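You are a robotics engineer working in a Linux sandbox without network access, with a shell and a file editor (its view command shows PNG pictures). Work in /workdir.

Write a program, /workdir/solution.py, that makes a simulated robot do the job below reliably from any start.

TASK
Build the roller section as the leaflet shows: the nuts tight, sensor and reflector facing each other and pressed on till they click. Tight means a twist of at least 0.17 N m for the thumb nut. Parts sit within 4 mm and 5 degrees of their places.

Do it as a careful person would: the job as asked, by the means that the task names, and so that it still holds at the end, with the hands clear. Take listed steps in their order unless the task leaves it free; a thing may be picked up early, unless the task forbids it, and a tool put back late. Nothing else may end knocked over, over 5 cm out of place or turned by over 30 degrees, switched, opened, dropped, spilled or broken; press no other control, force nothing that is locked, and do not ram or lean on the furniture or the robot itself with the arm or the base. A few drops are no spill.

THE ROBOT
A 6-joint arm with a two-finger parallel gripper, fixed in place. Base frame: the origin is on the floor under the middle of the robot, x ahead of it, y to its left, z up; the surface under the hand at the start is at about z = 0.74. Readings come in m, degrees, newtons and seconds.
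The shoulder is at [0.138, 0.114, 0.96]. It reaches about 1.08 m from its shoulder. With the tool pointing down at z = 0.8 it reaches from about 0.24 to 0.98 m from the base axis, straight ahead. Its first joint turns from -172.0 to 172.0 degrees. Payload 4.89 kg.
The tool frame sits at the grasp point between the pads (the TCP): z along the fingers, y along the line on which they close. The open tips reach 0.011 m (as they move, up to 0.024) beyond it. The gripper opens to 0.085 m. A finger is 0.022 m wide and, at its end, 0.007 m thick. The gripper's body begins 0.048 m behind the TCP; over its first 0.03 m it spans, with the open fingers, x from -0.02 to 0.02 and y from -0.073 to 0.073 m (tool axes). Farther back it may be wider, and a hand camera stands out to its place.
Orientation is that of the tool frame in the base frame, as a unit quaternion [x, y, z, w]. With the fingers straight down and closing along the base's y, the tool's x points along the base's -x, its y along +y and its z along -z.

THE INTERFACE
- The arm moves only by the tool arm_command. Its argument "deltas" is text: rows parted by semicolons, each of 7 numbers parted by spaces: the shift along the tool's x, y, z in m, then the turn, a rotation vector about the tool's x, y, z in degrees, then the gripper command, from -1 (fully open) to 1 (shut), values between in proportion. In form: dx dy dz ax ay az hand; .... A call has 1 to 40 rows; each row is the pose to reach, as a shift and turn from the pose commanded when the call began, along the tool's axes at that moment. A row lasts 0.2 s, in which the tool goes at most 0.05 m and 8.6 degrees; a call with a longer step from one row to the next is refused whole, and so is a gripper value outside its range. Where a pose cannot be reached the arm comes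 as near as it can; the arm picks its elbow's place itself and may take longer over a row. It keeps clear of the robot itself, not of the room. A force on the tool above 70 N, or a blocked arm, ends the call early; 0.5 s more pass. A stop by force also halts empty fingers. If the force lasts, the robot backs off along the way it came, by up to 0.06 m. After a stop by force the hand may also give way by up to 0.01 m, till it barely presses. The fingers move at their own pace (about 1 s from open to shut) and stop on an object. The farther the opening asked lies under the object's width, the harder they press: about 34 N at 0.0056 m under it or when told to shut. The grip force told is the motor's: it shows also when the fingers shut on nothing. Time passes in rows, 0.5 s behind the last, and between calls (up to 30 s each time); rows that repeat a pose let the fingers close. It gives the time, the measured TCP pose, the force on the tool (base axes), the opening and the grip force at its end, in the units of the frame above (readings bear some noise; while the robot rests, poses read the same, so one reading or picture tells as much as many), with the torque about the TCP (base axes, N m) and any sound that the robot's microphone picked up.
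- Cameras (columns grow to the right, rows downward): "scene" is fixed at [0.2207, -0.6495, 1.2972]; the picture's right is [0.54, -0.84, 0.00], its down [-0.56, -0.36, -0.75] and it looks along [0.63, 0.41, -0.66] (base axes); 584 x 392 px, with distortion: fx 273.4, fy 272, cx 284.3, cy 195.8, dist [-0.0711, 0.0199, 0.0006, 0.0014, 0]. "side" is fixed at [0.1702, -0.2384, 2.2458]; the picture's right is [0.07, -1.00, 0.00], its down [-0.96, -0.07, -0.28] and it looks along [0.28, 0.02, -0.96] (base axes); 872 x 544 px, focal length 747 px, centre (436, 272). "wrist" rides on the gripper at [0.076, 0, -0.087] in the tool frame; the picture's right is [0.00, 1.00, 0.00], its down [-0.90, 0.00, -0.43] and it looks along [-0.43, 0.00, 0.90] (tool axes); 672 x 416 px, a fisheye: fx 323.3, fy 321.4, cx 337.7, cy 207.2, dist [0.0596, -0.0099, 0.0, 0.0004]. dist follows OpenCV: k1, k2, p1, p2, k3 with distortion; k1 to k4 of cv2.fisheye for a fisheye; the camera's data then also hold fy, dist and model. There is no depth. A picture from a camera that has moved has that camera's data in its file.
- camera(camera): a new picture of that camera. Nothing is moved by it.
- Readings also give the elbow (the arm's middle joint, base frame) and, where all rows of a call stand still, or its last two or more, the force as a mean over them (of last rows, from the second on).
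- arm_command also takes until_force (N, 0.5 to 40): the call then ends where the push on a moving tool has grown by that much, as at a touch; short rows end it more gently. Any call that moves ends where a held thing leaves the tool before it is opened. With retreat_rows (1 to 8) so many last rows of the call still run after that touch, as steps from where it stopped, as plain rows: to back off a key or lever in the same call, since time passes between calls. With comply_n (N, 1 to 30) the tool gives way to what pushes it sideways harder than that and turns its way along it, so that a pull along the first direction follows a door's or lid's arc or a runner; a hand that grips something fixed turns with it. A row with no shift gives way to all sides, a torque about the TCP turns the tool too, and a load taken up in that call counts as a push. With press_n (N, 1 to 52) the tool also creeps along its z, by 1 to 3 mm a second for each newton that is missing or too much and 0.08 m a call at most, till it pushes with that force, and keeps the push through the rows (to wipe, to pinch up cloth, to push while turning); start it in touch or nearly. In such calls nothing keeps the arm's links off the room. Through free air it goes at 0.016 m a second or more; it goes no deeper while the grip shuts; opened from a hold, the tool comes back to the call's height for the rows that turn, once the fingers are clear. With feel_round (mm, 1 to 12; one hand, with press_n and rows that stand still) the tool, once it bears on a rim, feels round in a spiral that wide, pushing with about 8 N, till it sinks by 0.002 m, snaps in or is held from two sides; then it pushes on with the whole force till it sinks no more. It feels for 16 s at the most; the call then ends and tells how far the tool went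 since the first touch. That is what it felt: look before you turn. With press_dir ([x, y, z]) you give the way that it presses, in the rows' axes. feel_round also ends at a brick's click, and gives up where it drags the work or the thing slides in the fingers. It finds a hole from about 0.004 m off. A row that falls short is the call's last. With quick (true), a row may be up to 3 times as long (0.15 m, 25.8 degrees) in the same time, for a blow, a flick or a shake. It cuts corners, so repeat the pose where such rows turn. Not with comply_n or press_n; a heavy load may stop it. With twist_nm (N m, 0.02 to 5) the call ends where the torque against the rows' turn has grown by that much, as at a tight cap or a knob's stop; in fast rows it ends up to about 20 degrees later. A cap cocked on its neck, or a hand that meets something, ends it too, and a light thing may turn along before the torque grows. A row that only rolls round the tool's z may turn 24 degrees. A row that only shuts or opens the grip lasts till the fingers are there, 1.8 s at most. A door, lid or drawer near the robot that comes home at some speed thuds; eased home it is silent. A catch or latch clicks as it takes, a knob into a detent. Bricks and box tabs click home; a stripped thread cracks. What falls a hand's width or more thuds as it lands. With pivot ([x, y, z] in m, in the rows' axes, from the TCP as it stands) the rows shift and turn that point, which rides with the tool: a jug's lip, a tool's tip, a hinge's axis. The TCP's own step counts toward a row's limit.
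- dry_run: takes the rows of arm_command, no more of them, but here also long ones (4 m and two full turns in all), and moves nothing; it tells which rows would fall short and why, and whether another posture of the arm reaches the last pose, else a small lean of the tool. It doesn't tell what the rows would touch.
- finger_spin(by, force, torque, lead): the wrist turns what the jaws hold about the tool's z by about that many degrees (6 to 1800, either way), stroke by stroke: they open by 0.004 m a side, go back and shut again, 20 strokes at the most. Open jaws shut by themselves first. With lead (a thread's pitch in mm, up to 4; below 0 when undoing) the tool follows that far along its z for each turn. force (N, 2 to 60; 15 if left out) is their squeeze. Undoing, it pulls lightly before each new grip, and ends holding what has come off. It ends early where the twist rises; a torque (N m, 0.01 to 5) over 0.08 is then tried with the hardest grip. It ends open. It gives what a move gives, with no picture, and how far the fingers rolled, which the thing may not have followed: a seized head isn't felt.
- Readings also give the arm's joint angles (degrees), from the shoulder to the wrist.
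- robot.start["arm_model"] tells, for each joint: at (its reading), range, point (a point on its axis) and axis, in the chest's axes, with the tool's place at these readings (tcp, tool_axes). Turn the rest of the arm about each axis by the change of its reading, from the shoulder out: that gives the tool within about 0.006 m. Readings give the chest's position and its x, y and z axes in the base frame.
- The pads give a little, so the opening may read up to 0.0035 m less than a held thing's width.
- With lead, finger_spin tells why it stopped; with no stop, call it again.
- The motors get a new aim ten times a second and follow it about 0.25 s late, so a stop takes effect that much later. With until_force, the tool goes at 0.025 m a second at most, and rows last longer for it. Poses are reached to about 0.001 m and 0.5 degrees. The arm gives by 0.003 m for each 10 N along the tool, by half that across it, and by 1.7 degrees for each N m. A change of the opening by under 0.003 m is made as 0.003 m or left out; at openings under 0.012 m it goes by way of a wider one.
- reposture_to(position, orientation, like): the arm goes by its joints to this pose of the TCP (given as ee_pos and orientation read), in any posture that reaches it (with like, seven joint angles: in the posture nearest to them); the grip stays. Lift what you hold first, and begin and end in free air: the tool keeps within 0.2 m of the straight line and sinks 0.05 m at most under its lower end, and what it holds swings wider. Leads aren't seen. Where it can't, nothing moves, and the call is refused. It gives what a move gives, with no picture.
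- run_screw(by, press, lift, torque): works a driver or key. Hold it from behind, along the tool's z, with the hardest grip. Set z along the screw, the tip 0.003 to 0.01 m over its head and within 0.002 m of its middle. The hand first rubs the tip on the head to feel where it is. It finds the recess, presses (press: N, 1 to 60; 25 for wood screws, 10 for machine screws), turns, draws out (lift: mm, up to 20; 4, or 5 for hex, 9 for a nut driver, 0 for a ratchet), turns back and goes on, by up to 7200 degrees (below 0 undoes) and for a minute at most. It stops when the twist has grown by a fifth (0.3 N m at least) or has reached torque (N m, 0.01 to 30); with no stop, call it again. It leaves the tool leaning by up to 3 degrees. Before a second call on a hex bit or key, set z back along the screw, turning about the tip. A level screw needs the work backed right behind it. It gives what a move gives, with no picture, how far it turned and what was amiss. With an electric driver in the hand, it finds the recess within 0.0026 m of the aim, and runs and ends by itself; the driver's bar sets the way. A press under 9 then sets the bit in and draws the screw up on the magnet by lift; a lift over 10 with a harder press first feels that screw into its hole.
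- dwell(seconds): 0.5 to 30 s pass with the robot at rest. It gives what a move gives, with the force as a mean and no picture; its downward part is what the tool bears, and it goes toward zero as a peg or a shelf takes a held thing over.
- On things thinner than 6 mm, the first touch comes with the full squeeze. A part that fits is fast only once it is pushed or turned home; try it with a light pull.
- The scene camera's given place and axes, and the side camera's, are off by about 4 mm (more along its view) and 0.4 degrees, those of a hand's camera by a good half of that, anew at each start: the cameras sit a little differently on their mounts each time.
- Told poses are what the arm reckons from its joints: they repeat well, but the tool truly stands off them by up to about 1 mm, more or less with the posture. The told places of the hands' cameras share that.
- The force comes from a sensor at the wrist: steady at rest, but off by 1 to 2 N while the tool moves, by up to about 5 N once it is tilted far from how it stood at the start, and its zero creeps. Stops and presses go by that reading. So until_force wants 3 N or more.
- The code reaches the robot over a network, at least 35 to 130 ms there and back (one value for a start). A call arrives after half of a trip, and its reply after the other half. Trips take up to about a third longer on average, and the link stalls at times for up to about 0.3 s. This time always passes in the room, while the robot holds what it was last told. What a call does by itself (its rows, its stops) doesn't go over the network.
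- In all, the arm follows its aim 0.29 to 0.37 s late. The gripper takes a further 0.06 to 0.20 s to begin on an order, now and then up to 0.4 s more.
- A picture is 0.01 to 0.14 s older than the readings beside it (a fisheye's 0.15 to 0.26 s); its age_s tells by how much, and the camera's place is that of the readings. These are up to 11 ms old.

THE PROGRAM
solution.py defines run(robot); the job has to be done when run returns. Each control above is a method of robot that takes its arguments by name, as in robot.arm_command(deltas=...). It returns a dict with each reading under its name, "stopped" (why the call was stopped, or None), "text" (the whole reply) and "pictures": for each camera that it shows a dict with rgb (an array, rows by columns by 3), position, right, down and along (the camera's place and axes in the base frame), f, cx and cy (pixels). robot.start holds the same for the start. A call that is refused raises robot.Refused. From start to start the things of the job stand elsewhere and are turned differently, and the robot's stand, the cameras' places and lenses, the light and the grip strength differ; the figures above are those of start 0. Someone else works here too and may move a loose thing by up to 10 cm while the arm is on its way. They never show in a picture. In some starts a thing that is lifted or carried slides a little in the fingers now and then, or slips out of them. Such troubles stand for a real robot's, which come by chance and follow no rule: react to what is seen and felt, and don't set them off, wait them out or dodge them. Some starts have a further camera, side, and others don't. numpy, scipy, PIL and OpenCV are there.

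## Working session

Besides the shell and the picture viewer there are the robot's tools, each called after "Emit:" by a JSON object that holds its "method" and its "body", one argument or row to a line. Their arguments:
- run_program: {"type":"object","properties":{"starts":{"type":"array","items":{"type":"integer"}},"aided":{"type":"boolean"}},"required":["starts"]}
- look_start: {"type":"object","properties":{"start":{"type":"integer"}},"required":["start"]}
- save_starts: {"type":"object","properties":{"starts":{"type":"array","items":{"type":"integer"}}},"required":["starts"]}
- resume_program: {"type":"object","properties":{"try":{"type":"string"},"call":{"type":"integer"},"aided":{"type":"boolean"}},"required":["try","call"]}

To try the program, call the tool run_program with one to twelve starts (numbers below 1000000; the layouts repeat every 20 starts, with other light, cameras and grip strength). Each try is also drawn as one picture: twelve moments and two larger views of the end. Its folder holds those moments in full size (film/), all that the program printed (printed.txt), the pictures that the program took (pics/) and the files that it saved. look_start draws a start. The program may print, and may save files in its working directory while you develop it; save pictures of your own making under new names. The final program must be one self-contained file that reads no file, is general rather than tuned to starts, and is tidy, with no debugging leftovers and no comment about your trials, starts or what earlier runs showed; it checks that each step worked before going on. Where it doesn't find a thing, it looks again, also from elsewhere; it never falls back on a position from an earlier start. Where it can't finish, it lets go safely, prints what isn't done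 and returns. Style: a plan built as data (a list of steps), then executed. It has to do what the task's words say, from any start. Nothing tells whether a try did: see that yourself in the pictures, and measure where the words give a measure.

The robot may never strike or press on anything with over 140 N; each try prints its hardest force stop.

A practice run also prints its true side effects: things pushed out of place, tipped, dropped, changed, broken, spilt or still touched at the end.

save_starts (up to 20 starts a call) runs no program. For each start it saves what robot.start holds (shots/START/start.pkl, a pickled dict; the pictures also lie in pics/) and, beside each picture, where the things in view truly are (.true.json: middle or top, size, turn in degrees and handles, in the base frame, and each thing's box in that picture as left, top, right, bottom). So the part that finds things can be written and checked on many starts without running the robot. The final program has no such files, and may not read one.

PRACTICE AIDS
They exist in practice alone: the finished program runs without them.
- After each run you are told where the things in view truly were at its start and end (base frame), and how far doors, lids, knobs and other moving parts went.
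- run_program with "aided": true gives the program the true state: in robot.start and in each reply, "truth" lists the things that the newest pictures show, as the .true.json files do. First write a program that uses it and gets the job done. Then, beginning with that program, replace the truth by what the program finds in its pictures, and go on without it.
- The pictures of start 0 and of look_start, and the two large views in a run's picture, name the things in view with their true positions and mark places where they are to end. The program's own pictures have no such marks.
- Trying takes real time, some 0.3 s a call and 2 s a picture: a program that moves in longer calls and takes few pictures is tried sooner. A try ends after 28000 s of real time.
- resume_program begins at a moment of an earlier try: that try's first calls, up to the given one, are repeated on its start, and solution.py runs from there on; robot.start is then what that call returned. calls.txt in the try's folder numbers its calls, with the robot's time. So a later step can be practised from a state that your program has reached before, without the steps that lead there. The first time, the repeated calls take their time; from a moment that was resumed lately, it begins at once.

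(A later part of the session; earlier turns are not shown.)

```bash
cd /workdir; cat src/f_find.py src/g_arm.py
```

```text
# ---------------------------------------------------------------- finding things

CELL = 0.0025


def plan_grid(low, high, level):
    x, y = np.meshgrid(np.arange(low[0], high[0], CELL), np.arange(low[1], high[1], CELL), indexing='ij')
    return np.dstack([x, y, np.full_like(x, level)])


def plan_of(views, grid, colours):
    """For each colour a map from above: 1 where it lies on the grid, -1 where it doesn't, 0 where unseen."""
    maps, total = np.zeros((len(colours), *grid.shape[:2]), np.float32), 1e-3
    for view in views:
        pixels = view.project(grid)
        weight = unit(view.eye - grid)[..., 2] ** 8 * view.shows(pixels)
        maps += [weight * (2 * view.shows(pixels, colour) - 1) for colour in colours]
        total = total + weight
    return np.float32(maps / total)


def stencils(shape, pose, yaws):
    """The thing's footprint and a rim round it, at each yaw, with weights that sum to one."""
    size = int(np.linalg.norm(apply(pose, shape.corners)[:, :2], axis=1).max() / CELL) + 5
    grid = plan_grid([-size * CELL] * 2, [(size + 0.5) * CELL] * 2, -0.001)
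    inside = shape.hides(apply(inverse(pose), grid.reshape(-1, 3)), apply(inverse(pose), 50 * Z), 0.0)
    inside = np.float32(inside.reshape(grid.shape[:2]))
    rim = cv2.dilate(inside, cv2.getStructuringElement(cv2.MORPH_ELLIPSE, (7, 7))) - inside
    for yaw in yaws:
        rotation = cv2.getRotationMatrix2D((size, size), yaw, 1.0)
        yield [cv2.warpAffine(part / part.sum(), rotation, part.shape) for part in (inside, rim)]


def candidates(kind, rest, views, area, bench, count, taken=(), shape=None, yaws=None):
    """The places (flat poses) within the area where the thing's footprint suits the maps best."""
    shape = shape or kind.shape
    yaws = np.arange(0, 180, kind.yaw_step) if yaws is None else yaws
    corners = apply(rest, shape.corners)
    border = np.linalg.norm(corners[:, :2], axis=1).max() + 0.01
    grid = plan_grid(area[0] - border, area[1] + border, bench + 0.4 * corners[:, 2].max())
    own, solid = plan_of(views, grid, (kind.colour, 'solid'))
    merit = np.array([cv2.filter2D((own + solid) / 2, -1, inside, borderType=cv2.BORDER_CONSTANT)
                      - 0.7 * cv2.filter2D(own, -1, rim, borderType=cv2.BORDER_CONSTANT)
                      for inside, rim in stencils(shape, rest, yaws)])
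    tinted = cv2.dilate(own, np.ones((7, 7))) > 0 if kind.colour != 'grey' else True
    best = merit.max(0) * ((grid[..., :2] >= area[0]) & (grid[..., :2] <= area[1])).all(2) * tinted
    for other, place in taken:
        best[best > 0.7] *= ~other.holds(apply(inverse(place), grid[best > 0.7]), 0.004)
    found = []
    while len(found) < count and best.max() > 0.7:
        cell = np.unravel_index(best.argmax(), best.shape)
        found.append(flat((*grid[cell][:2], bench), yaws[merit[:, cell[0], cell[1]].argmax()]))
        local = apply(inverse(found[-1] @ rest), grid.reshape(-1, 3))
        best[shape.holds(local, 0.012).reshape(best.shape) | (np.linalg.norm(grid - grid[cell], axis=2) < 0.02)] = 0
    return found


@dataclass
class Sighting:
    pose: np.ndarray
    merit: float
    likeness: float
    support: float


def best_views(views, shape, pose, count=2):
    """The views that show most of the thing, from close by and from above."""
    points = apply(pose, shape.points[::5])
    worth = [(view.shows(view.project(points)) * unit(view.eye - points)[:, 2] ** 2).mean()
             / view.grain(points.mean(0)) for view in views]
    return [views[i] for i in np.argsort(worth)[::-1][:count] if worth[i] >= 0.5 * max(worth)]


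def judge(kind, pose, views, hidden_by=(), **options):
    """Fits a guess to the pictures and rates the result."""
    views = best_views(views, kind.shape, pose)
    result = fit(kind.shape, pose, views, hidden_by=hidden_by, **options)
    alike = likeness(kind, result.pose, views, hidden_by)
    merit = (alike + 0.5 * result.support) * (1.0 if marks_agree(kind, result.pose, views) else 0.7)
    return Sighting(result.pose, merit, alike, result.support)


def find(kind, views, area, bench, count, hidden_by=()):
    """Sightings of things of a kind that rest on the bench within the area, the likeliest first."""
    rests = [kind.resting(rest) for rest in kind.rests]
    upright = [rest for rest in rests if len(rests) > 2 and abs(rest[2, 2]) > 0.9]
    lying = [rest for rest in rests if not any(rest is other for other in upright)]
    sightings = []
    for group, yaws in ((lying, (0, 180) if kind.yaw_step < 180 else (0,)), (upright, (0, 90, 180, 270))):
        for place in candidates(kind, group[0], views, area, bench, count, hidden_by) if group else ():
            trials = [judge(kind, place @ turn(Z, yaw) @ rest, views, hidden_by, outline=0.012)
                      for rest in group for yaw in yaws]
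            sightings.append(max(trials, key=lambda trial: trial.merit))
    return sorted(sightings, key=lambda sighting: -sighting.merit)


def find_bench(views, level):
    """The corners of the bench's top."""
    grid = plan_grid((0.15, -1.0), (1.4, 1.0), level)
    _, labels, sizes, _ = cv2.connectedComponentsWithStats(np.uint8(plan_of(views, grid, ('solid',))[0] < -0.5))
    top = grid[labels == 1 + sizes[1:, cv2.CC_STAT_AREA].argmax(), :2]
    return np.percentile(top, (0.3, 99.7), axis=0)


def find_leaflet(views, area, bench):
    """The leaflet, by the lower edge of its sheet, which faces the robot."""
    places = candidates(THE_LEAFLET, np.eye(4), views, area + [(0.15, 0.2), (-0.05, -0.2)], bench, 6,
                        shape=LEAFLET_FOOT, yaws=np.arange(-135, -44, 3))
    sightings = [judge(THE_LEAFLET, place, views, search=0.006, outline=0.03) for place in places]
    return sorted(sightings, key=lambda sighting: -sighting.support)


def find_rack(views, area, bench):
    """The full rack, by the brake roller that lies in one of its slots."""
    seat = shift(z=RACK_LEVEL * MM)
    sightings = []
    for place in candidates(BRAKE_ROLLER, seat, views, area, bench, 2):
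        place = judge(BRAKE_ROLLER, place @ seat, views, search=0.008).pose @ inverse(seat)
        sightings += [judge(THE_RACK, place @ shift(x * MM), views, outline=0.006) for x in SLOTS]
    return sorted(sightings, key=lambda sighting: -sighting.merit)


# ---------------------------------------------------------------- the arm

FULL_OPENING = 0.085
CAMERA = np.array([0.076, 0.0, -0.087])
CAMERA_TILT = 25.4


def tip_reach(opening):
    """How far the finger tips stand beyond the TCP."""
    return 0.0572 * math.sqrt(1 - (opening / 0.1143 - 0.1) ** 2) - 0.0329


class Kinematics:
    """Joint angles and wrist places for a tool pose, in the posture that the arm starts in."""

    def __init__(self, start):
        model = start['arm_model']
        points, side = np.array(model['point']), np.array(model['axis'][1])
        self.base = points[0] + start['chest position']
        self.upper, self.fore = (np.linalg.norm(np.cross(points[b] - points[a], side)) for a, b in ((1, 3), (3, 4)))
        self.link = abs((points[6] - points[5]) @ model['axis'][5])
        self.offset = side @ (points[6] - points[0])
        self.hand = (model['tcp'] - points[5]) @ model['tool_axes'][2]
        self.limits = np.array(model['range'])[[0, 1, 3, 4, 5, 6]]

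    def solve(self, pose):
        """The six angles and the places of elbow and wrist joints, or None beyond the arm's length."""
        fingers = pose[:3, 2]
        wrist = pose[:3, 3] - self.hand * fingers - self.base
        pan = math.atan2(wrist[1], wrist[0]) - math.asin(min(1.0, self.offset / math.hypot(*wrist[:2])))
        out, side = np.array([math.cos(pan), math.sin(pan), 0]), np.array([-math.sin(pan), math.cos(pan), 0])
        across = unit(np.cross(side, fingers))
        second = wrist + self.link * across
        ahead, up = second @ out, second[2]
        cosine = (ahead ** 2 + up ** 2 - self.upper ** 2 - self.fore ** 2) / (2 * self.upper * self.fore)
        if abs(cosine) >= 1:
            return None
        elbow = math.acos(cosine)
        shoulder = math.atan2(ahead, up) - math.atan2(self.fore * math.sin(elbow), self.upper + self.fore * cosine)
        pitch = shoulder + elbow - math.atan2(across[2], -across @ out)
        roll = math.atan2(-across @ pose[:3, 1], across @ pose[:3, 0])
        angles = np.degrees([pan, shoulder, elbow, pitch, math.acos(side @ fingers), roll])
        joint = self.upper * (out * math.sin(shoulder) + Z * math.cos(shoulder))
        return angles, self.base + np.array([joint, second - side * self.offset, second, wrist])

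    def reaches(self, pose, margin=1.0):
        """Whether the pose is well inside the joints' ranges and away from stretched postures."""
        solution = self.solve(pose)
        if solution is None:
            return False
        room = np.minimum(solution[0] - self.limits[:, 0], self.limits[:, 1] - solution[0])
        return bool((room > margin * np.array([5, 5, 16, 8, 5, 4])).all() and 22 < solution[0][4] < 158)

    def line(self, start, goal, step=0.04, swing=7.5):
        """Poses along a straight way that turns the wrist round the side on which it has room."""
        ends = []
        for pose in (start, goal):
            axis = np.cross(-Z, pose[:3, 2])
            lean = unit(axis) * math.atan2(np.linalg.norm(axis), -pose[2, 2])
            yaw = heading(-(twist(np.r_[0, 0, 0, -lean]) @ pose)[:3, 0])
            solution = self.solve(pose)
            near = solution[0][0] - solution[0][5] if solution else ends[0][6] if ends else yaw
            ends.append(np.r_[pose[:3, 3], lean, near + wrap(yaw - near)])
        change = ends[1] - ends[0]
        angle = math.hypot(math.degrees(np.linalg.norm(change[3:6])), change[6])
        count = max(1, math.ceil(max(np.linalg.norm(change[:3]) / step, angle / swing) - 1e-6))
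        values = ends[0] + np.arange(1, count + 1)[:, None] / count * change
        return [twist(v[:6]) @ hand_pose((0, 0, 0), v[6]) for v in values]


class Setback(Exception):
    """Something went wrong that another attempt may mend."""


class Arm:
    """Moves the tool to poses in the base frame and keeps the latest readings."""

    def __init__(self, robot):
        self.robot = robot
        self.kinematics = Kinematics(robot.start)
        self.jaws = -1.0
        self.holding = 0.0
        self.sounds = ''
        self.take(robot.start)

    def take(self, reply):
        self.reply = reply
        self.pose = shift(*reply['ee_pos'])
        self.pose[:3, :3] = Rotation.from_quat(reply['orientation']).as_matrix()
        self.opening = reply['opening']
        self.force = np.array(reply.get('mean force', reply['contact_force']))
        self.sounds += str(reply.get('heard', ''))
        if self.opening < self.holding - 0.0035 or 'left the tool' in str(reply.get('stopped')):
            self.holding = 0.0
            raise Setback('the part slipped out of the fingers')
        return reply

    def send(self, poses, **options):
        """Runs one row for each pose; tells whether the arm went all the way without a stop."""
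        origin = self.pose
        for first in range(0, len(poses), 40):
            batch = poses[first:first + 40]
            steps = [untwist(inverse(origin) @ pose) for pose in batch]
            rows = '; '.join(' '.join('%.5f' % v for v in (*s[:3], *np.degrees(s[3:]), self.jaws)) for s in steps)
            if self.take(self.robot.arm_command(deltas=rows, **options))['stopped']:
                return False
            origin = batch[-1]
        return gap(self.pose, origin)[0] < 0.01

    def path(self, waypoints, **pace):
        poses = [self.pose]
        for waypoint in waypoints:
            poses += self.kinematics.line(poses[-1], waypoint, **pace)
        return poses[1:]

    def move(self, *waypoints, step=0.04, swing=7.5, **options):
        poses = self.path(waypoints, step=step, swing=swing)
        return self.send(poses + poses[-1:] * 2, **options)

    def feel(self, way, force):
        """Goes slowly by that shift; tells whether it got there without a touch."""
        count = math.ceil(np.linalg.norm(way) / 0.002)
        return self.send([shift(*way * k / count) @ self.pose for k in range(1, count + 1)], until_force=force)

    def settle(self, goal, within, degrees, point=np.zeros(3)):
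        """Brings a point of the tool to its place at the goal pose, closer than the arm's own steps do.

        Those steps vary a little in size, so that each small swing out and back ends somewhere else.
        """
        for _ in range(24):
            askew = np.degrees(untwist(goal @ inverse(self.pose))[3:])
            miss = apply(goal, point) - apply(self.pose, point)
            if abs(askew[2]) > degrees or np.linalg.norm(askew[:2]) > 0.55:
                target, swing = goal, goal @ turn(Z, 1.0)
            elif np.linalg.norm(miss[:2]) > within or abs(miss[2]) > 1.2 * MM:
                target = shift(*miss) @ self.pose
                swing = shift(1.5 * MM, 1.5 * MM) @ target
            else:
                return
            self.send([swing, target, target])

    def set_opening(self, opening):
        self.holding = 0.0
        self.jaws = float(np.clip(1 - 2 * opening / FULL_OPENING, -1, 1))
        self.send([self.pose])
```

```bash
cd /workdir; cat src/h_scene.py
```

```text
# ---------------------------------------------------------------- what stands where, and what the hand clears

def block_points(x, y, z, pitch):
    """Points on the surface of a block given by its three ranges (mm)."""
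    axes = [np.linspace(low, high, 1 + math.ceil((high - low) / pitch)) for low, high in (x, y, z)]
    points = np.stack(np.meshgrid(*axes), -1).reshape(-1, 3)
    return points[((points == points.min(0)) | (points == points.max(0))).any(1)] * MM


HOVER, LIFT = 0.07, 0.04
LEANS = (0, 15, -15, 30, -30, 45, -45, -53, -60)
BALL = unit(block_points((-1, 1), (-1, 1), (-1, 1), 0.5))
HAND_BODY = np.vstack([block_points((-20, 20), (-63, 63), (-78, -48), 12),
                       block_points((-38, 38), (-48, 48), (-150, -78), 14),
                       block_points((38, 98), (-28, 28), (-120, -70), 12),
                       block_points((-42, 42), (-42, 42), (-240, -150), 22)])


def finger_points(opening):
    tip, inner = tip_reach(opening) / MM, opening / 2 / MM
    finger = np.vstack([block_points((-11, 11), (inner, inner + 7.5), (tip - 14, tip), 5),
                        block_points((-11, 11), (inner, inner + 10.5), (tip - 24, tip - 16), 6),
                        block_points((-11, 11), (inner, inner + 14), (tip - 36, tip - 26), 7),
                        block_points((-14, 14), (inner, inner + 31), (-70, tip - 36), 10)])
    return np.vstack([finger, finger * (1, -1, 1)])


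@dataclass(eq=False)
class Part:
    kind: Kind
    pose: np.ndarray

    @property
    def middle(self):
        return middle_of(self.kind.shape, self.pose)


@dataclass
class Grip:
    """A tool pose at which to shut the fingers on a part, and the part's pose in the tool's axes then."""
    pose: np.ndarray
    held: np.ndarray
    width: float
    opening: float
    roll: float
    cost: float


@dataclass
class Transfer:
    """A grip, and where the part goes with it: to a seat on the frame, or else to a pose on the bench."""
    grip: Grip
    seat: np.ndarray = None
    spot: np.ndarray = None


def grips_on(part, level, leans):
    """Ways to grip a part where it rests, leaning about the line between the pads or rolled across it."""
    for site in part.kind.sites:
        across, point = part.pose[:3, :3] @ site.across, apply(part.pose, np.array(site.point) * MM)
        if abs(across[2]) > 0.2:
            continue
        width = site.width * MM
        opening = width + (0.008 if part.kind.shape is ROLLER else 0.015)
        for side, lean, roll in itertools.product((-90, 90), leans, site.rolls if len(leans) > 1 else (0,)):
            square = hand_pose(point, heading(across) + side, lean)
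            pose = flat(point, heading(across) + side) @ turn(X, roll) @ turn(Y, 180 - lean)
            corner = 0.011 * abs(pose[2, 0]) + (opening / 2 + 0.007) * abs(pose[2, 1])
            depth = min(site.depth * MM, (point[2] - level - site.floor * MM - corner) / -pose[2, 2])
            back = shift(z=depth - tip_reach(width))
            cost = site.cost + 0.5 * abs(lean) + 1.5 * abs(roll)
            yield Grip(pose @ back, inverse(square @ back) @ part.pose, width, opening, roll, cost)


@dataclass
class Scene:
    kinematics: Kinematics
    level: float = 0.74
    area: np.ndarray = None
    frame: np.ndarray = None
    fixtures: list = field(default_factory=list)
    loose: list = field(default_factory=list)
    fitted: list = field(default_factory=list)

    def assembly(self):
        """The parts that sit on the frame, as shapes with poses."""
        return [(kind.shape, self.frame @ seat) for kind, seat in self.fitted]

    def obstacles(self, without=None):
        frame = [] if self.frame is None else [(FRAME, self.frame)] + self.assembly()
        return frame + self.fixtures + [(part.kind.shape, part.pose) for part in self.loose if part is not without]

    def touches(self, points, margin, without=None):
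        low, high = points.min(0) - margin, points.max(0) + margin
        for shape, pose in self.obstacles(without):
            corners = apply(pose, shape.corners)
            if (corners.max(0) > low).all() and (corners.min(0) < high).all():
                near = points[points[:, 2] < corners[:, 2].max() + margin]
                if shape.holds(apply(inverse(pose), near), margin).any():
                    return True
        return False

    def admits(self, pose, opening, margin, without=None, load=None):
        """Whether the arm reaches the pose with its fingers and load that far from all things."""
        if not self.kinematics.reaches(pose):
            return False
        wrist = self.kinematics.solve(pose)[1][1:]
        body = np.vstack([apply(pose, HAND_BODY), (wrist[:, None] + 0.06 * BALL).reshape(-1, 3)])
        ends = apply(pose, finger_points(opening) if load is None else np.vstack([finger_points(opening), load]))
        return (body[:, 2].min() > self.level + 0.015 and ends[:, 2].min() > self.level + margin - 0.004
                and not self.touches(ends, margin, without) and not self.touches(body, max(margin, 0.012), without))

    def route(self, start, goal, opening, load=None):
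        """Waypoints from one pose in free air to another, no higher than they have to be."""
        inward = unit((self.kinematics.base - (start[:3, 3] + goal[:3, 3]) / 2) * (1, 1, 0))
        lowest = min(start[2, 3], goal[2, 3])
        for margin, height, detour in itertools.product((0.018, 0.008), np.arange(0, 0.32, 0.02), (0, 0.08, 0.16)):
            ends = [raised(pose, max(0, lowest + height - pose[2, 3])) for pose in (start, goal)]
            line = self.kinematics.line(*ends)
            waypoints = [ends[0], shift(*inward * detour) @ line[len(line) // 2], ends[1]] if detour else ends
            poses = [pose for a, b in zip(waypoints, waypoints[1:]) for pose in self.kinematics.line(a, b, 0.02)]
            risers = self.kinematics.line(start, ends[0], 0.02) + self.kinematics.line(ends[1], goal, 0.02)
            if (all(self.admits(pose, opening, margin, load=load) for pose in poses)
                    and all(self.admits(pose, opening, 0.002, load=load) for pose in risers)):
                return waypoints + [goal]
        return None

    def grips(self, part, leans=(0,), rest=None):
        """The grips that can be had on a part, the best first; with rest, those that can set it down so."""
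        grips = grips_on(part, self.level, leans)
        if rest is not None:
            grips = [grip for grip in grips if self.clears_bench(part.kind.resting(rest) @ inverse(grip.held), grip)]
        for grip in sorted(grips, key=lambda grip: grip.cost):
            if (self.kinematics.reaches(raised(grip.pose, LIFT)) and self.admits(grip.pose, grip.opening, 0.001)
                    and self.admits(grip.pose @ shift(z=-HOVER), FULL_OPENING, 0.008)):
                grip.cost += 0 if self.admits(grip.pose, grip.opening, 0.0045, part) else 15
                yield grip

    @staticmethod
    def clears_bench(pose, grip):
        return (pose[2, 2] < -0.49 and apply(pose, HAND_BODY)[:, 2].min() > 0.015
                and apply(pose, finger_points(grip.opening))[:, 2].min() > 0.001)

    def is_free(self, points, margin, without=None):
        """Whether the points are well on the bench and outside the boxes round all things."""
        for shape, pose in self.obstacles(without):
            local = apply(inverse(pose), points)
            if ((local > shape.low.min(0) - margin) & (local < shape.high.max(0) + margin)).all(1).any():
                return False
        return bool(((points[:, :2] > self.area[0] + 0.05) & (points[:, :2] < self.area[1] - 0.05)).all())

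    def spots(self, part):
        """Free points of the bench within easy reach, the handiest first."""
        points = plan_grid(*self.area, self.level)[::12, ::12].reshape(-1, 3)
        unhandy = abs(np.linalg.norm((points - self.kinematics.base)[:, :2], axis=1) - 0.62)
        costs = np.linalg.norm(points - part.middle, axis=1) + 1.5 * np.maximum(unhandy - 0.1, 0)
        return (points[i] for i in np.argsort(costs) if unhandy[i] < 0.2 and self.is_free(points[i:i + 1], 0.05, part))

    def to_seat(self, part, seats):
        """The transfer with an upright hand that needs the least turning of the wrist, if there is one."""
        options = []
        for grip, seat in itertools.product(self.grips(part), seats):
            goal = self.frame @ seat @ inverse(grip.held)
            if goal[2, 2] < -0.9 and self.kinematics.reaches(goal) and self.kinematics.reaches(raised(goal, HOVER)):
                rolls = [self.kinematics.solve(pose)[0][5] for pose in (grip.pose, goal)]
                options.append((grip.cost + 0.02 * (abs(rolls[1]) + abs(rolls[1] - rolls[0])), goal, grip, seat))
        return next((Transfer(grip, seat) for _, goal, grip, seat in sorted(options, key=lambda option: option[0])
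                     if self.admits(goal, grip.opening, 0.001, part)), None)

    def to_bench(self, part, grips, rest, useful):
        """A transfer by one of the grips that leaves the part resting that way at a free and useful place."""
        for point in itertools.islice(self.spots(part), 60 if grips else 0):
            spots = [flat(point, yaw) @ part.kind.resting(rest) for yaw in range(0, 360, 20)]
            spots = [spot for spot in spots if self.is_free(apply(spot, part.kind.shape.hull), 0.03, part)]
            options = [(grip, spot, spot @ inverse(grip.held)) for grip in grips for spot in spots]
            options.sort(key=lambda o: o[0].cost + 0.1 * gap(o[0].pose, o[2])[1] + 100 * (1 + o[2][2, 2]))
            for grip, spot, goal in options:
                if (self.kinematics.reaches(goal, 1.5) and self.kinematics.reaches(raised(goal, HOVER))
                        and self.admits(goal, grip.opening, 0.003, part)
                        and self.admits(goal @ shift(z=-HOVER), grip.opening, 0.008, part)):
                    if self.supposing(part, spot, useful):
                        return Transfer(grip, spot=spot)
        return None

    @staticmethod
    def supposing(part, pose, question):
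        """The answer to the question if the part were at that pose."""
        actual, part.pose = part.pose, pose
        answer = question()
        part.pose = actual
        return answer

    def transfer(self, part, seats):
        """The next move on a part's way: to its seat, else upright onto the bench, else nearer as it lies."""
        upright = part.kind.rests[0]

        def seating():
            return self.to_seat(part, seats)

        def righting():
            return list(itertools.islice(self.grips(part, LEANS, rest=upright), 8))

        transfer = (seating() or self.to_bench(part, righting(), upright, seating)
                    or self.to_bench(part, list(itertools.islice(self.grips(part, LEANS), 6)), part.pose,
                                     lambda: seating() or righting()))
        if transfer is None:
            raise Setback('the hand cannot get at the %s' % part.kind.name)
        return transfer
```

```bash
cd /workdir; cat src/i_worker.py src/j_job.py
```

```text
# ---------------------------------------------------------------- looking, carrying, picking up

# Where the camera goes to see the whole bench: x, y and the tool's lean.
OVERVIEWS = (((0.62, 0.22, -14), (0.62, -0.08, -14), (0.44, -0.40, -18), (0.60, -0.45, -10), (0.66, -0.42, 10),
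              (0.66, -0.08, 8)),
             ((0.74, 0.25, 0), (0.46, 0.15, -20), (0.44, -0.15, -20), (0.45, -0.60, -15), (0.64, -0.55, 10),
              (0.76, -0.25, 0)))
OVERVIEW_HEIGHT = 0.45
# How far a fit may move a thing: along x, y, z (m) and about them (radians).
HELD_STILL = (0.003, 0.001, 0.002, 0.006, 0.01, 0.006)
HELD_SLID = (0.01, 0.001, 0.01, 0.006, 0.2, 0.006)
FRAME_PLAY = (0.005, 0.005, 0.0005, 0.002, 0.002, 0.03)


def eye_pose(eye, yaw, lean):
    return hand_pose(eye, yaw, lean) @ shift(*-CAMERA)


def around(point, radius):
    return point[:2] + np.array([[-radius], [radius]])


class Worker:
    """The arm, its camera and what is known of the bench."""

    def __init__(self, robot, kit):
        self.robot, self.kit = robot, kit
        self.arm = Arm(robot)
        self.scene = Scene(self.arm.kinematics)
        self.stations = itertools.cycle(OVERVIEWS)
        self.mount, self.bench_colour = np.eye(4), None
        self.part = self.grip = self.rack = None

    def look(self):
        picture = self.robot.camera(camera='wrist')['pictures']['wrist']
        view = View(picture, self.arm.opening, self.mount, self.bench_colour)
        self.bench_colour = view.bench_colour
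        keep_state(self)  # dev
        return view

    def travel(self, goal):
        load = apply(self.grip.held, self.part.kind.shape.hull) if self.part else None
        waypoints = self.scene.route(self.arm.pose, goal, self.arm.opening, load)
        if waypoints is None:
            raise Setback('there is no free way for the hand')
        pace = dict(step=0.025, swing=5.0) if self.part else {}
        if not self.arm.move(*waypoints, **pace):
            raise Setback('the arm was stopped on its way')

    def overview(self):
        views = []
        for x, y, lean in next(self.stations):
            self.travel(eye_pose((x, y, self.scene.level + OVERVIEW_HEIGHT), 0.4 * heading((x, y)), lean))
            views.append(self.look())
        return views

    def look_round(self, point, yaws, height):
        """Views of a point from several sides, as far as the arm gets there."""
        views = []
        for yaw in yaws:
            pose = flat(point, heading(point) + yaw) @ eye_pose((-0.16 * height, 0, height), 0, 0)
            if self.scene.admits(pose, FULL_OPENING, 0.02):
                self.travel(pose)
                views.append(self.look())
        return views

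    def search(self, what, finder, views):
        """What the finder makes of these views, or else of new ones from other places, which then replace them."""
        for again in (False, True, True):
            if again:
                views[:] = self.overview()
            found = finder(views)
            if found:
                return found
        raise Setback('the %s cannot be found' % what)

    def frame_in(self, views):
        sightings = find(THE_FRAME, views, self.scene.area, self.scene.level, 2)
        trace('frames', [(s.pose[:2, 3], s.likeness, s.support) for s in sightings])  # dev
        return [sighting.pose for sighting in sightings if sighting.support > 0.3]

    def survey(self):
        """Finds the frame, calibrates the camera on it, and finds everything else."""
        scene = self.scene
        self.arm.set_opening(FULL_OPENING)
        views = self.overview()
        scene.area = find_bench(views, scene.level)
        scene.frame = self.search('frame', self.frame_in, views)[0]
        leaflet = self.search('leaflet', lambda seen: [s.pose for s in find_leaflet(seen, scene.area, scene.level)
                                                       if s.support > 0.3], views)[0]
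        scene.fixtures = [(LEAFLET, leaflet)]
        close = self.look_round(scene.frame[:3, 3], (30, 110, -130, -50), 0.31)
        if len(close) < 2:
            raise Setback('the frame cannot be seen from close by')
        seen = fit(FRAME, scene.frame, close, outline=0.01)
        if seen.support < 0.3:
            raise Setback('the frame is no longer where it was')
        self.mount, scene.frame = calibrate(close + best_views(views, FRAME, seen.pose, 3), seen.pose, self.mount)
        trace('mount', untwist(self.mount) * 1e3, 'frame', scene.frame[:3, 3], heading(scene.frame[:, 0]), seen.support)  # dev
        for view in views:
            view.pose = view.told @ self.mount
        rack = self.search('rack', lambda seen: [s.pose for s in find_rack(seen, scene.area, scene.level)
                                                 if s.likeness > 0.88], views)[0]
        scene.fixtures.append((RACK, rack))
        self.rack = [rack @ shift(x * MM, 0, RACK_LEVEL * MM) for x in SLOTS]
        brake = max(self.rack, key=lambda seat: likeness(BRAKE_ROLLER, seat, best_views(views, ROLLER, seat)))
        scene.loose = [Part(BRAKE_ROLLER if seat is brake else STEEL_ROLLER, seat) for seat in self.rack]
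        self.find_loose(views)

    def missing(self, kind):
        """How many parts of a kind are neither on the frame nor at a known place."""
        known = [part.kind for part in self.scene.loose] + [fitted for fitted, _ in self.scene.fitted]
        return self.kit.count(kind) - known.count(kind)

    def find_loose(self, views):
        """Finds the missing parts that rest on the bench."""
        scene = self.scene
        for kind in dict.fromkeys(self.kit):
            if self.missing(kind):
                sightings = find(kind, views, scene.area, scene.level, 2 * self.missing(kind) + 1, scene.obstacles())
                trace('sightings', kind.name, [(s.pose[:2, 3], round(s.likeness, 2), round(s.support, 2)) for s in sightings if s.likeness > 0.5])  # dev
                for sighting in sightings:
                    part = Part(kind, sighting.pose)
                    apart = all(np.linalg.norm(part.middle - other.middle) > 0.02 for other in scene.loose)
                    if self.missing(kind) and sighting.likeness > 0.72 and sighting.support > 0.35 and apart:
                        scene.loose.append(part)

    def take_stock(self):
        """Finds the frame and the loose parts anew; rollers are kept until they are missed."""
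        scene = self.scene
        views = self.look_round(np.r_[self.arm.pose[:2, 3], scene.level], (-60, 60), 0.28) + self.overview()
        seen = fit(FRAME, scene.frame, best_views(views, FRAME, scene.frame), hidden_by=scene.assembly())
        trace('frame again', seen.support)  # dev
        if seen.support < 0.4:
            scene.frame = self.search('frame', self.frame_in, views)[0]
        scene.loose = [part for part in scene.loose if part.kind.shape is ROLLER]
        self.find_loose(views)
        for kind in (BRAKE_ROLLER, STEEL_ROLLER):
            seats = self.rack + [scene.frame @ shift(x * MM, 0, AXLE_LEVEL * MM) for x in SLOTS]
            for seat in seats:
                if self.missing(kind) and not scene.touches(seat[None, :3, 3], 0.001):
                    sighting = judge(kind, seat, views, scene.obstacles())
                    trace('slot', seat[:3, 3], sighting.likeness, sighting.support)  # dev
                    if sighting.support > 0.45:
                        scene.loose.append(Part(kind, sighting.pose))

    def locate(self, part):
        """Measures a loose part from close by."""
        view, others = self.look(), self.scene.obstacles(part)
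        seen = judge(part.kind, part.pose, [view], others)
        trace('judged', part.kind.name, (middle_of(part.kind.shape, seen.pose) - part.middle) * 1e3, seen.likeness, seen.support, seen.merit)  # dev
        if part.kind.shape is not ROLLER:
            found = find(part.kind, [view], around(part.middle, 0.02), self.scene.level, 1, others)
            trace('found', [(s.pose[:3, 3], s.likeness, s.support, s.merit) for s in found])  # dev
            if found and found[0].merit > seen.merit + 0.05:
                seen = found[0]
        sketch('locate', view, [(part.kind.shape, seen.pose)])  # dev
        if seen.support < 0.38 or seen.likeness < 0.6:
            self.scene.loose.remove(part)
            raise Setback('the %s is no longer where it was' % part.kind.name)
        part.pose = seen.pose

    def approach(self, part, seats):
        """Brings the open hand over a part; gives the next move on the part's way to one of the seats."""
        self.arm.jaws = -1.0
        for _ in range(4):
            transfer, expected = self.scene.transfer(part, seats), part.pose
            self.travel(transfer.grip.pose @ shift(z=-HOVER))
            self.locate(part)
            distance, angle = gap(expected, part.pose)
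            if distance < 0.004 and angle < 4:
                transfer.grip.pose = part.pose @ inverse(expected) @ transfer.grip.pose
                return transfer
        raise Setback('the %s looks different each time' % part.kind.name)

    def pick(self, part, grip):
        arm = self.arm
        trace('grip', part.kind.name, math.degrees(math.acos(min(1, -grip.pose[2, 2]))), grip.roll, grip.width, grip.pose[:3, 3])  # dev
        self.grip = grip
        arm.set_opening(grip.opening)
        above = grip.pose @ shift(z=-0.035)
        arm.move(above)
        arm.settle(above, 0.5 * MM, 0.4)
        if not arm.feel(grip.pose[:3, 3] - arm.pose[:3, 3], 8):
            raise Setback('a finger met something beside the %s' % part.kind.name)
        arm.set_opening(0)
        trace('shut', arm.opening)  # dev
        self.scene.loose.remove(part)
        if not -0.0035 < arm.opening - grip.width < (0.009 if grip.roll else 0.002):
            raise Setback('the fingers did not shut squarely on the %s' % part.kind.name)
        self.part, arm.holding = part, grip.width
        arm.move(raised(arm.pose, LIFT), step=0.008)

    def tool_for(self, pose):
        """The tool's pose that gives the held part that pose."""
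        return pose @ inverse(self.grip.held)

    def measure_held(self, view):
        shape, tool = self.part.kind.shape, self.arm.pose
        result = fit(shape, tool @ self.grip.held, [view], HELD_STILL, tool, search=0)
        slid = fit(shape, tool @ self.grip.held, [view], HELD_SLID, tool, search=0.006)
        trace('held', *[x for r in (result, slid) for x in (untwist(inverse(tool) @ r.pose @ inverse(self.grip.held)) * 1e3, r.support)])  # dev
        if slid.support > result.support + 0.13:
            result = slid
        self.grip.held = inverse(tool) @ result.pose
        sketch('held', view, [(shape, result.pose)])  # dev

    def measure_frame(self, view):
        scene, tool = self.scene, self.arm.pose
        hidden_by = scene.assembly() + ([(self.part.kind.shape, tool @ self.grip.held)] if self.part else [])
        pivot = shift(*tool[:2, 3], scene.level + RAIL_TOP * MM)
        result = fit(FRAME, scene.frame, [view], FRAME_PLAY, pivot, hidden_by)
        trace('frame', untwist(inverse(pivot) @ result.pose @ inverse(scene.frame) @ pivot) * 1e3, result.support, result.count)  # dev
        if result.support < 0.4:
            raise Setback('the frame is no longer where it was')
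        scene.frame = result.pose

    def release(self):
        """Opens the fingers and draws them back."""
        self.part = None
        self.arm.set_opening(self.grip.opening)
        self.arm.move(self.arm.pose @ shift(z=-0.05), step=0.01)

    def put_down(self, spot):
        part = self.part
        self.travel(raised(self.tool_for(spot), 0.03))
        self.measure_held(self.look())
        self.arm.move(raised(self.tool_for(spot), 0.025), step=0.01)
        self.arm.feel(-0.031 * Z, 4)
        trace('put down', (self.arm.pose - self.tool_for(spot))[:3, 3] * 1e3)  # dev
        self.release()
        part.pose = spot
        self.scene.loose.append(part)

    def fetch(self, kind, seats):
        """Ends with a part of that kind in the hand; gives the seat that it can go on as it is held."""
        parts = [part for part in self.scene.loose if part.kind is kind]
        if not parts:
            raise Setback('there is no %s in sight' % kind.name)
        part = min(parts, key=lambda part: np.linalg.norm(part.middle - apply(self.scene.frame, seats[0][:3, 3])))
        for _ in range(5):
            transfer = self.approach(part, seats)
            self.pick(part, transfer.grip)
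            if transfer.seat is not None:
                return transfer.seat
            self.put_down(transfer.spot)
        raise Setback('the %s cannot be gripped as it has to be' % kind.name)

    def free_hand(self):
        """Puts a held part back where it came from, and lifts the open hand clear of everything."""
        arm = self.arm
        if arm.holding:
            arm.move(raised(arm.pose, LIFT), step=0.008)
            self.put_down(self.part.pose)
        elif self.part is None and arm.opening < 0.07:
            self.release()
        self.part = None
        arm.move(raised(arm.pose, 0.06), step=0.02)
        arm.set_opening(FULL_OPENING)


# ---------------------------------------------------------------- the job

ATTEMPTS = 5


@dataclass
class Way:
    """How a kind of part goes onto its seat, in mm and degrees."""
    hover: float        # the height over the seat from which the camera checks part and frame
    entry: float        # the height at which it is lined up, just clear of what takes it
    within: float       # how closely it is lined up
    degrees: float
    short: float        # how far over the seat the first touch may come
    yaws: tuple = (0,)  # the turns about the upright under which the part is the same


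@dataclass
class Step:
    name: str
    kind: Kind
    seat: np.ndarray
    way: Way
    finish: object


def offer(worker, step):
    """Fetches a part and lowers it onto its seat until it touches; gives the tool's pose for the part fully home."""
    arm, way = worker.arm, step.way
    seat = worker.fetch(step.kind, [step.seat @ turn(Z, yaw) for yaw in way.yaws])
    arm.sounds = ''
    for _ in range(3):
        worker.travel(raised(worker.tool_for(worker.scene.frame @ seat), way.hover * MM))
        view = worker.look()
        worker.measure_held(view)
        worker.measure_frame(view)
        home = worker.tool_for(worker.scene.frame @ seat)
        entry = raised(home, way.entry * MM)
        arm.move(entry, step=0.01)
        arm.settle(entry, way.within * MM, way.degrees, worker.grip.held[:3, 3])
        arm.feel(-(way.entry + 3) * MM * Z, 5)
        trace('touch', (arm.pose - home)[:3, 3] * 1e3)  # dev
        if arm.pose[2, 3] - home[2, 3] < way.short * MM:
            return home
        arm.move(raised(arm.pose, way.entry * MM), step=0.005)
    raise Setback('the %s does not go onto its seat' % step.kind.name)


def lay(worker, home):
    worker.release()


def screw_down(worker, home):
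    arm, rolled = worker.arm, 0.0
    arm.holding = 0.0
    for _ in range(5):
        reply = arm.take(worker.robot.finger_spin(by=1800, force=15, torque=0.25, lead=0.8))
        rolled += reply['fingers rolled']
        if 'twist' in reply['text']:
            break
    trace('rolled', rolled)  # dev
    worker.release()


def press_home(worker, home):
    arm = worker.arm
    for force in (22, 28, 38):
        arm.send([arm.pose] * 12, press_n=force)
        trace('pressed', force, (arm.pose - home)[:3, 3] * 1e3, arm.force, arm.sounds)  # dev
        if 'snap' in arm.sounds:
            break
    arm.send([arm.pose] * 8, press_n=2)
    worker.release()


def check_seated(worker, step):
    view = worker.look()
    worker.scene.fitted.append((step.kind, step.seat))
    worker.measure_frame(view)
    place = worker.scene.frame @ step.seat
    others = [(FRAME, worker.scene.frame)] + worker.scene.assembly()[:-1]
    seen = judge(step.kind, place, [view], others, spread=(0.002, 0.002, 0.003, 0.03, 0.03, 0.05))
    trace('seated', untwist(inverse(place) @ seen.pose) * 1e3, seen.likeness, seen.support, seen.merit)  # dev
    sketch('seated', view, [(step.kind.shape, seen.pose)])  # dev


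def make_plan():
    rolling = Way(hover=30, entry=17, within=0.5, degrees=0.25, short=6, yaws=(0, 180))
    guiding = Way(hover=30, entry=18, within=0.3, degrees=0.1, short=4)
    screwing = Way(hover=40, entry=13, within=0.3, degrees=1, short=7.5, yaws=tuple(range(0, 360, 30)))
    pressing = Way(hover=45, entry=17, within=0.3, degrees=0.3, short=16)

    def at(x, y, z):
        return shift(x * MM, y * MM, z * MM)

    plan = [Step('brake roller', BRAKE_ROLLER, at(BRAKE_SLOT, 0, AXLE_LEVEL), rolling, lay)]
    plan += [Step('steel roller %d' % n, STEEL_ROLLER, at(x, 0, AXLE_LEVEL), rolling, lay)
             for n, x in enumerate([x for x in SLOTS if x != BRAKE_SLOT], 1)]
    plan += [Step('side guide %d' % n, SIDE_GUIDE, turn(Z, yaw) @ at(0, 93, RAIL_TOP), guiding, lay)
             for n, yaw in enumerate((0, 180), 1)]
    plan += [Step('thumb nut %d' % n, THUMB_NUT, at(x, y, RAIL_TOP + FLANGE), screwing, screw_down)
             for n, (x, y) in enumerate(STUDS, 1)]
    plan += [Step('sensor', BEAM_SENSOR, at(0, PEG_Y, BAR_TOP), pressing, press_home),
             Step('reflector', THE_REFLECTOR, at(0, -PEG_Y, BAR_TOP), pressing, press_home)]
    return plan


def persist(worker, name, action):
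    """Does a thing; after a setback it frees the hand, takes stock and tries again."""
    for attempt in range(ATTEMPTS):
        trace('STEP', name)  # dev
        try:
            if attempt:
                worker.free_hand()
                if worker.rack:
                    worker.take_stock()
            action()
            return True
        except (Setback, worker.robot.Refused) as setback:
            trace('SETBACK', setback)  # dev
            print('%s: %s' % (name, setback))
    return False


def carry_out(worker, step):
    step.finish(worker, offer(worker, step))
    check_seated(worker, step)


def run(robot):
    plan = make_plan()
    worker = Worker(robot, [step.kind for step in plan])
    if persist(worker, 'survey', worker.survey):
        while plan and persist(worker, plan[0].name, lambda: carry_out(worker, plan[0])):
            plan.pop(0)
    persist(worker, 'clearing the hand', worker.free_hand)
    print('Not done: ' + ', '.join(step.name for step in plan) if plan else 'The roller section is built.')
```

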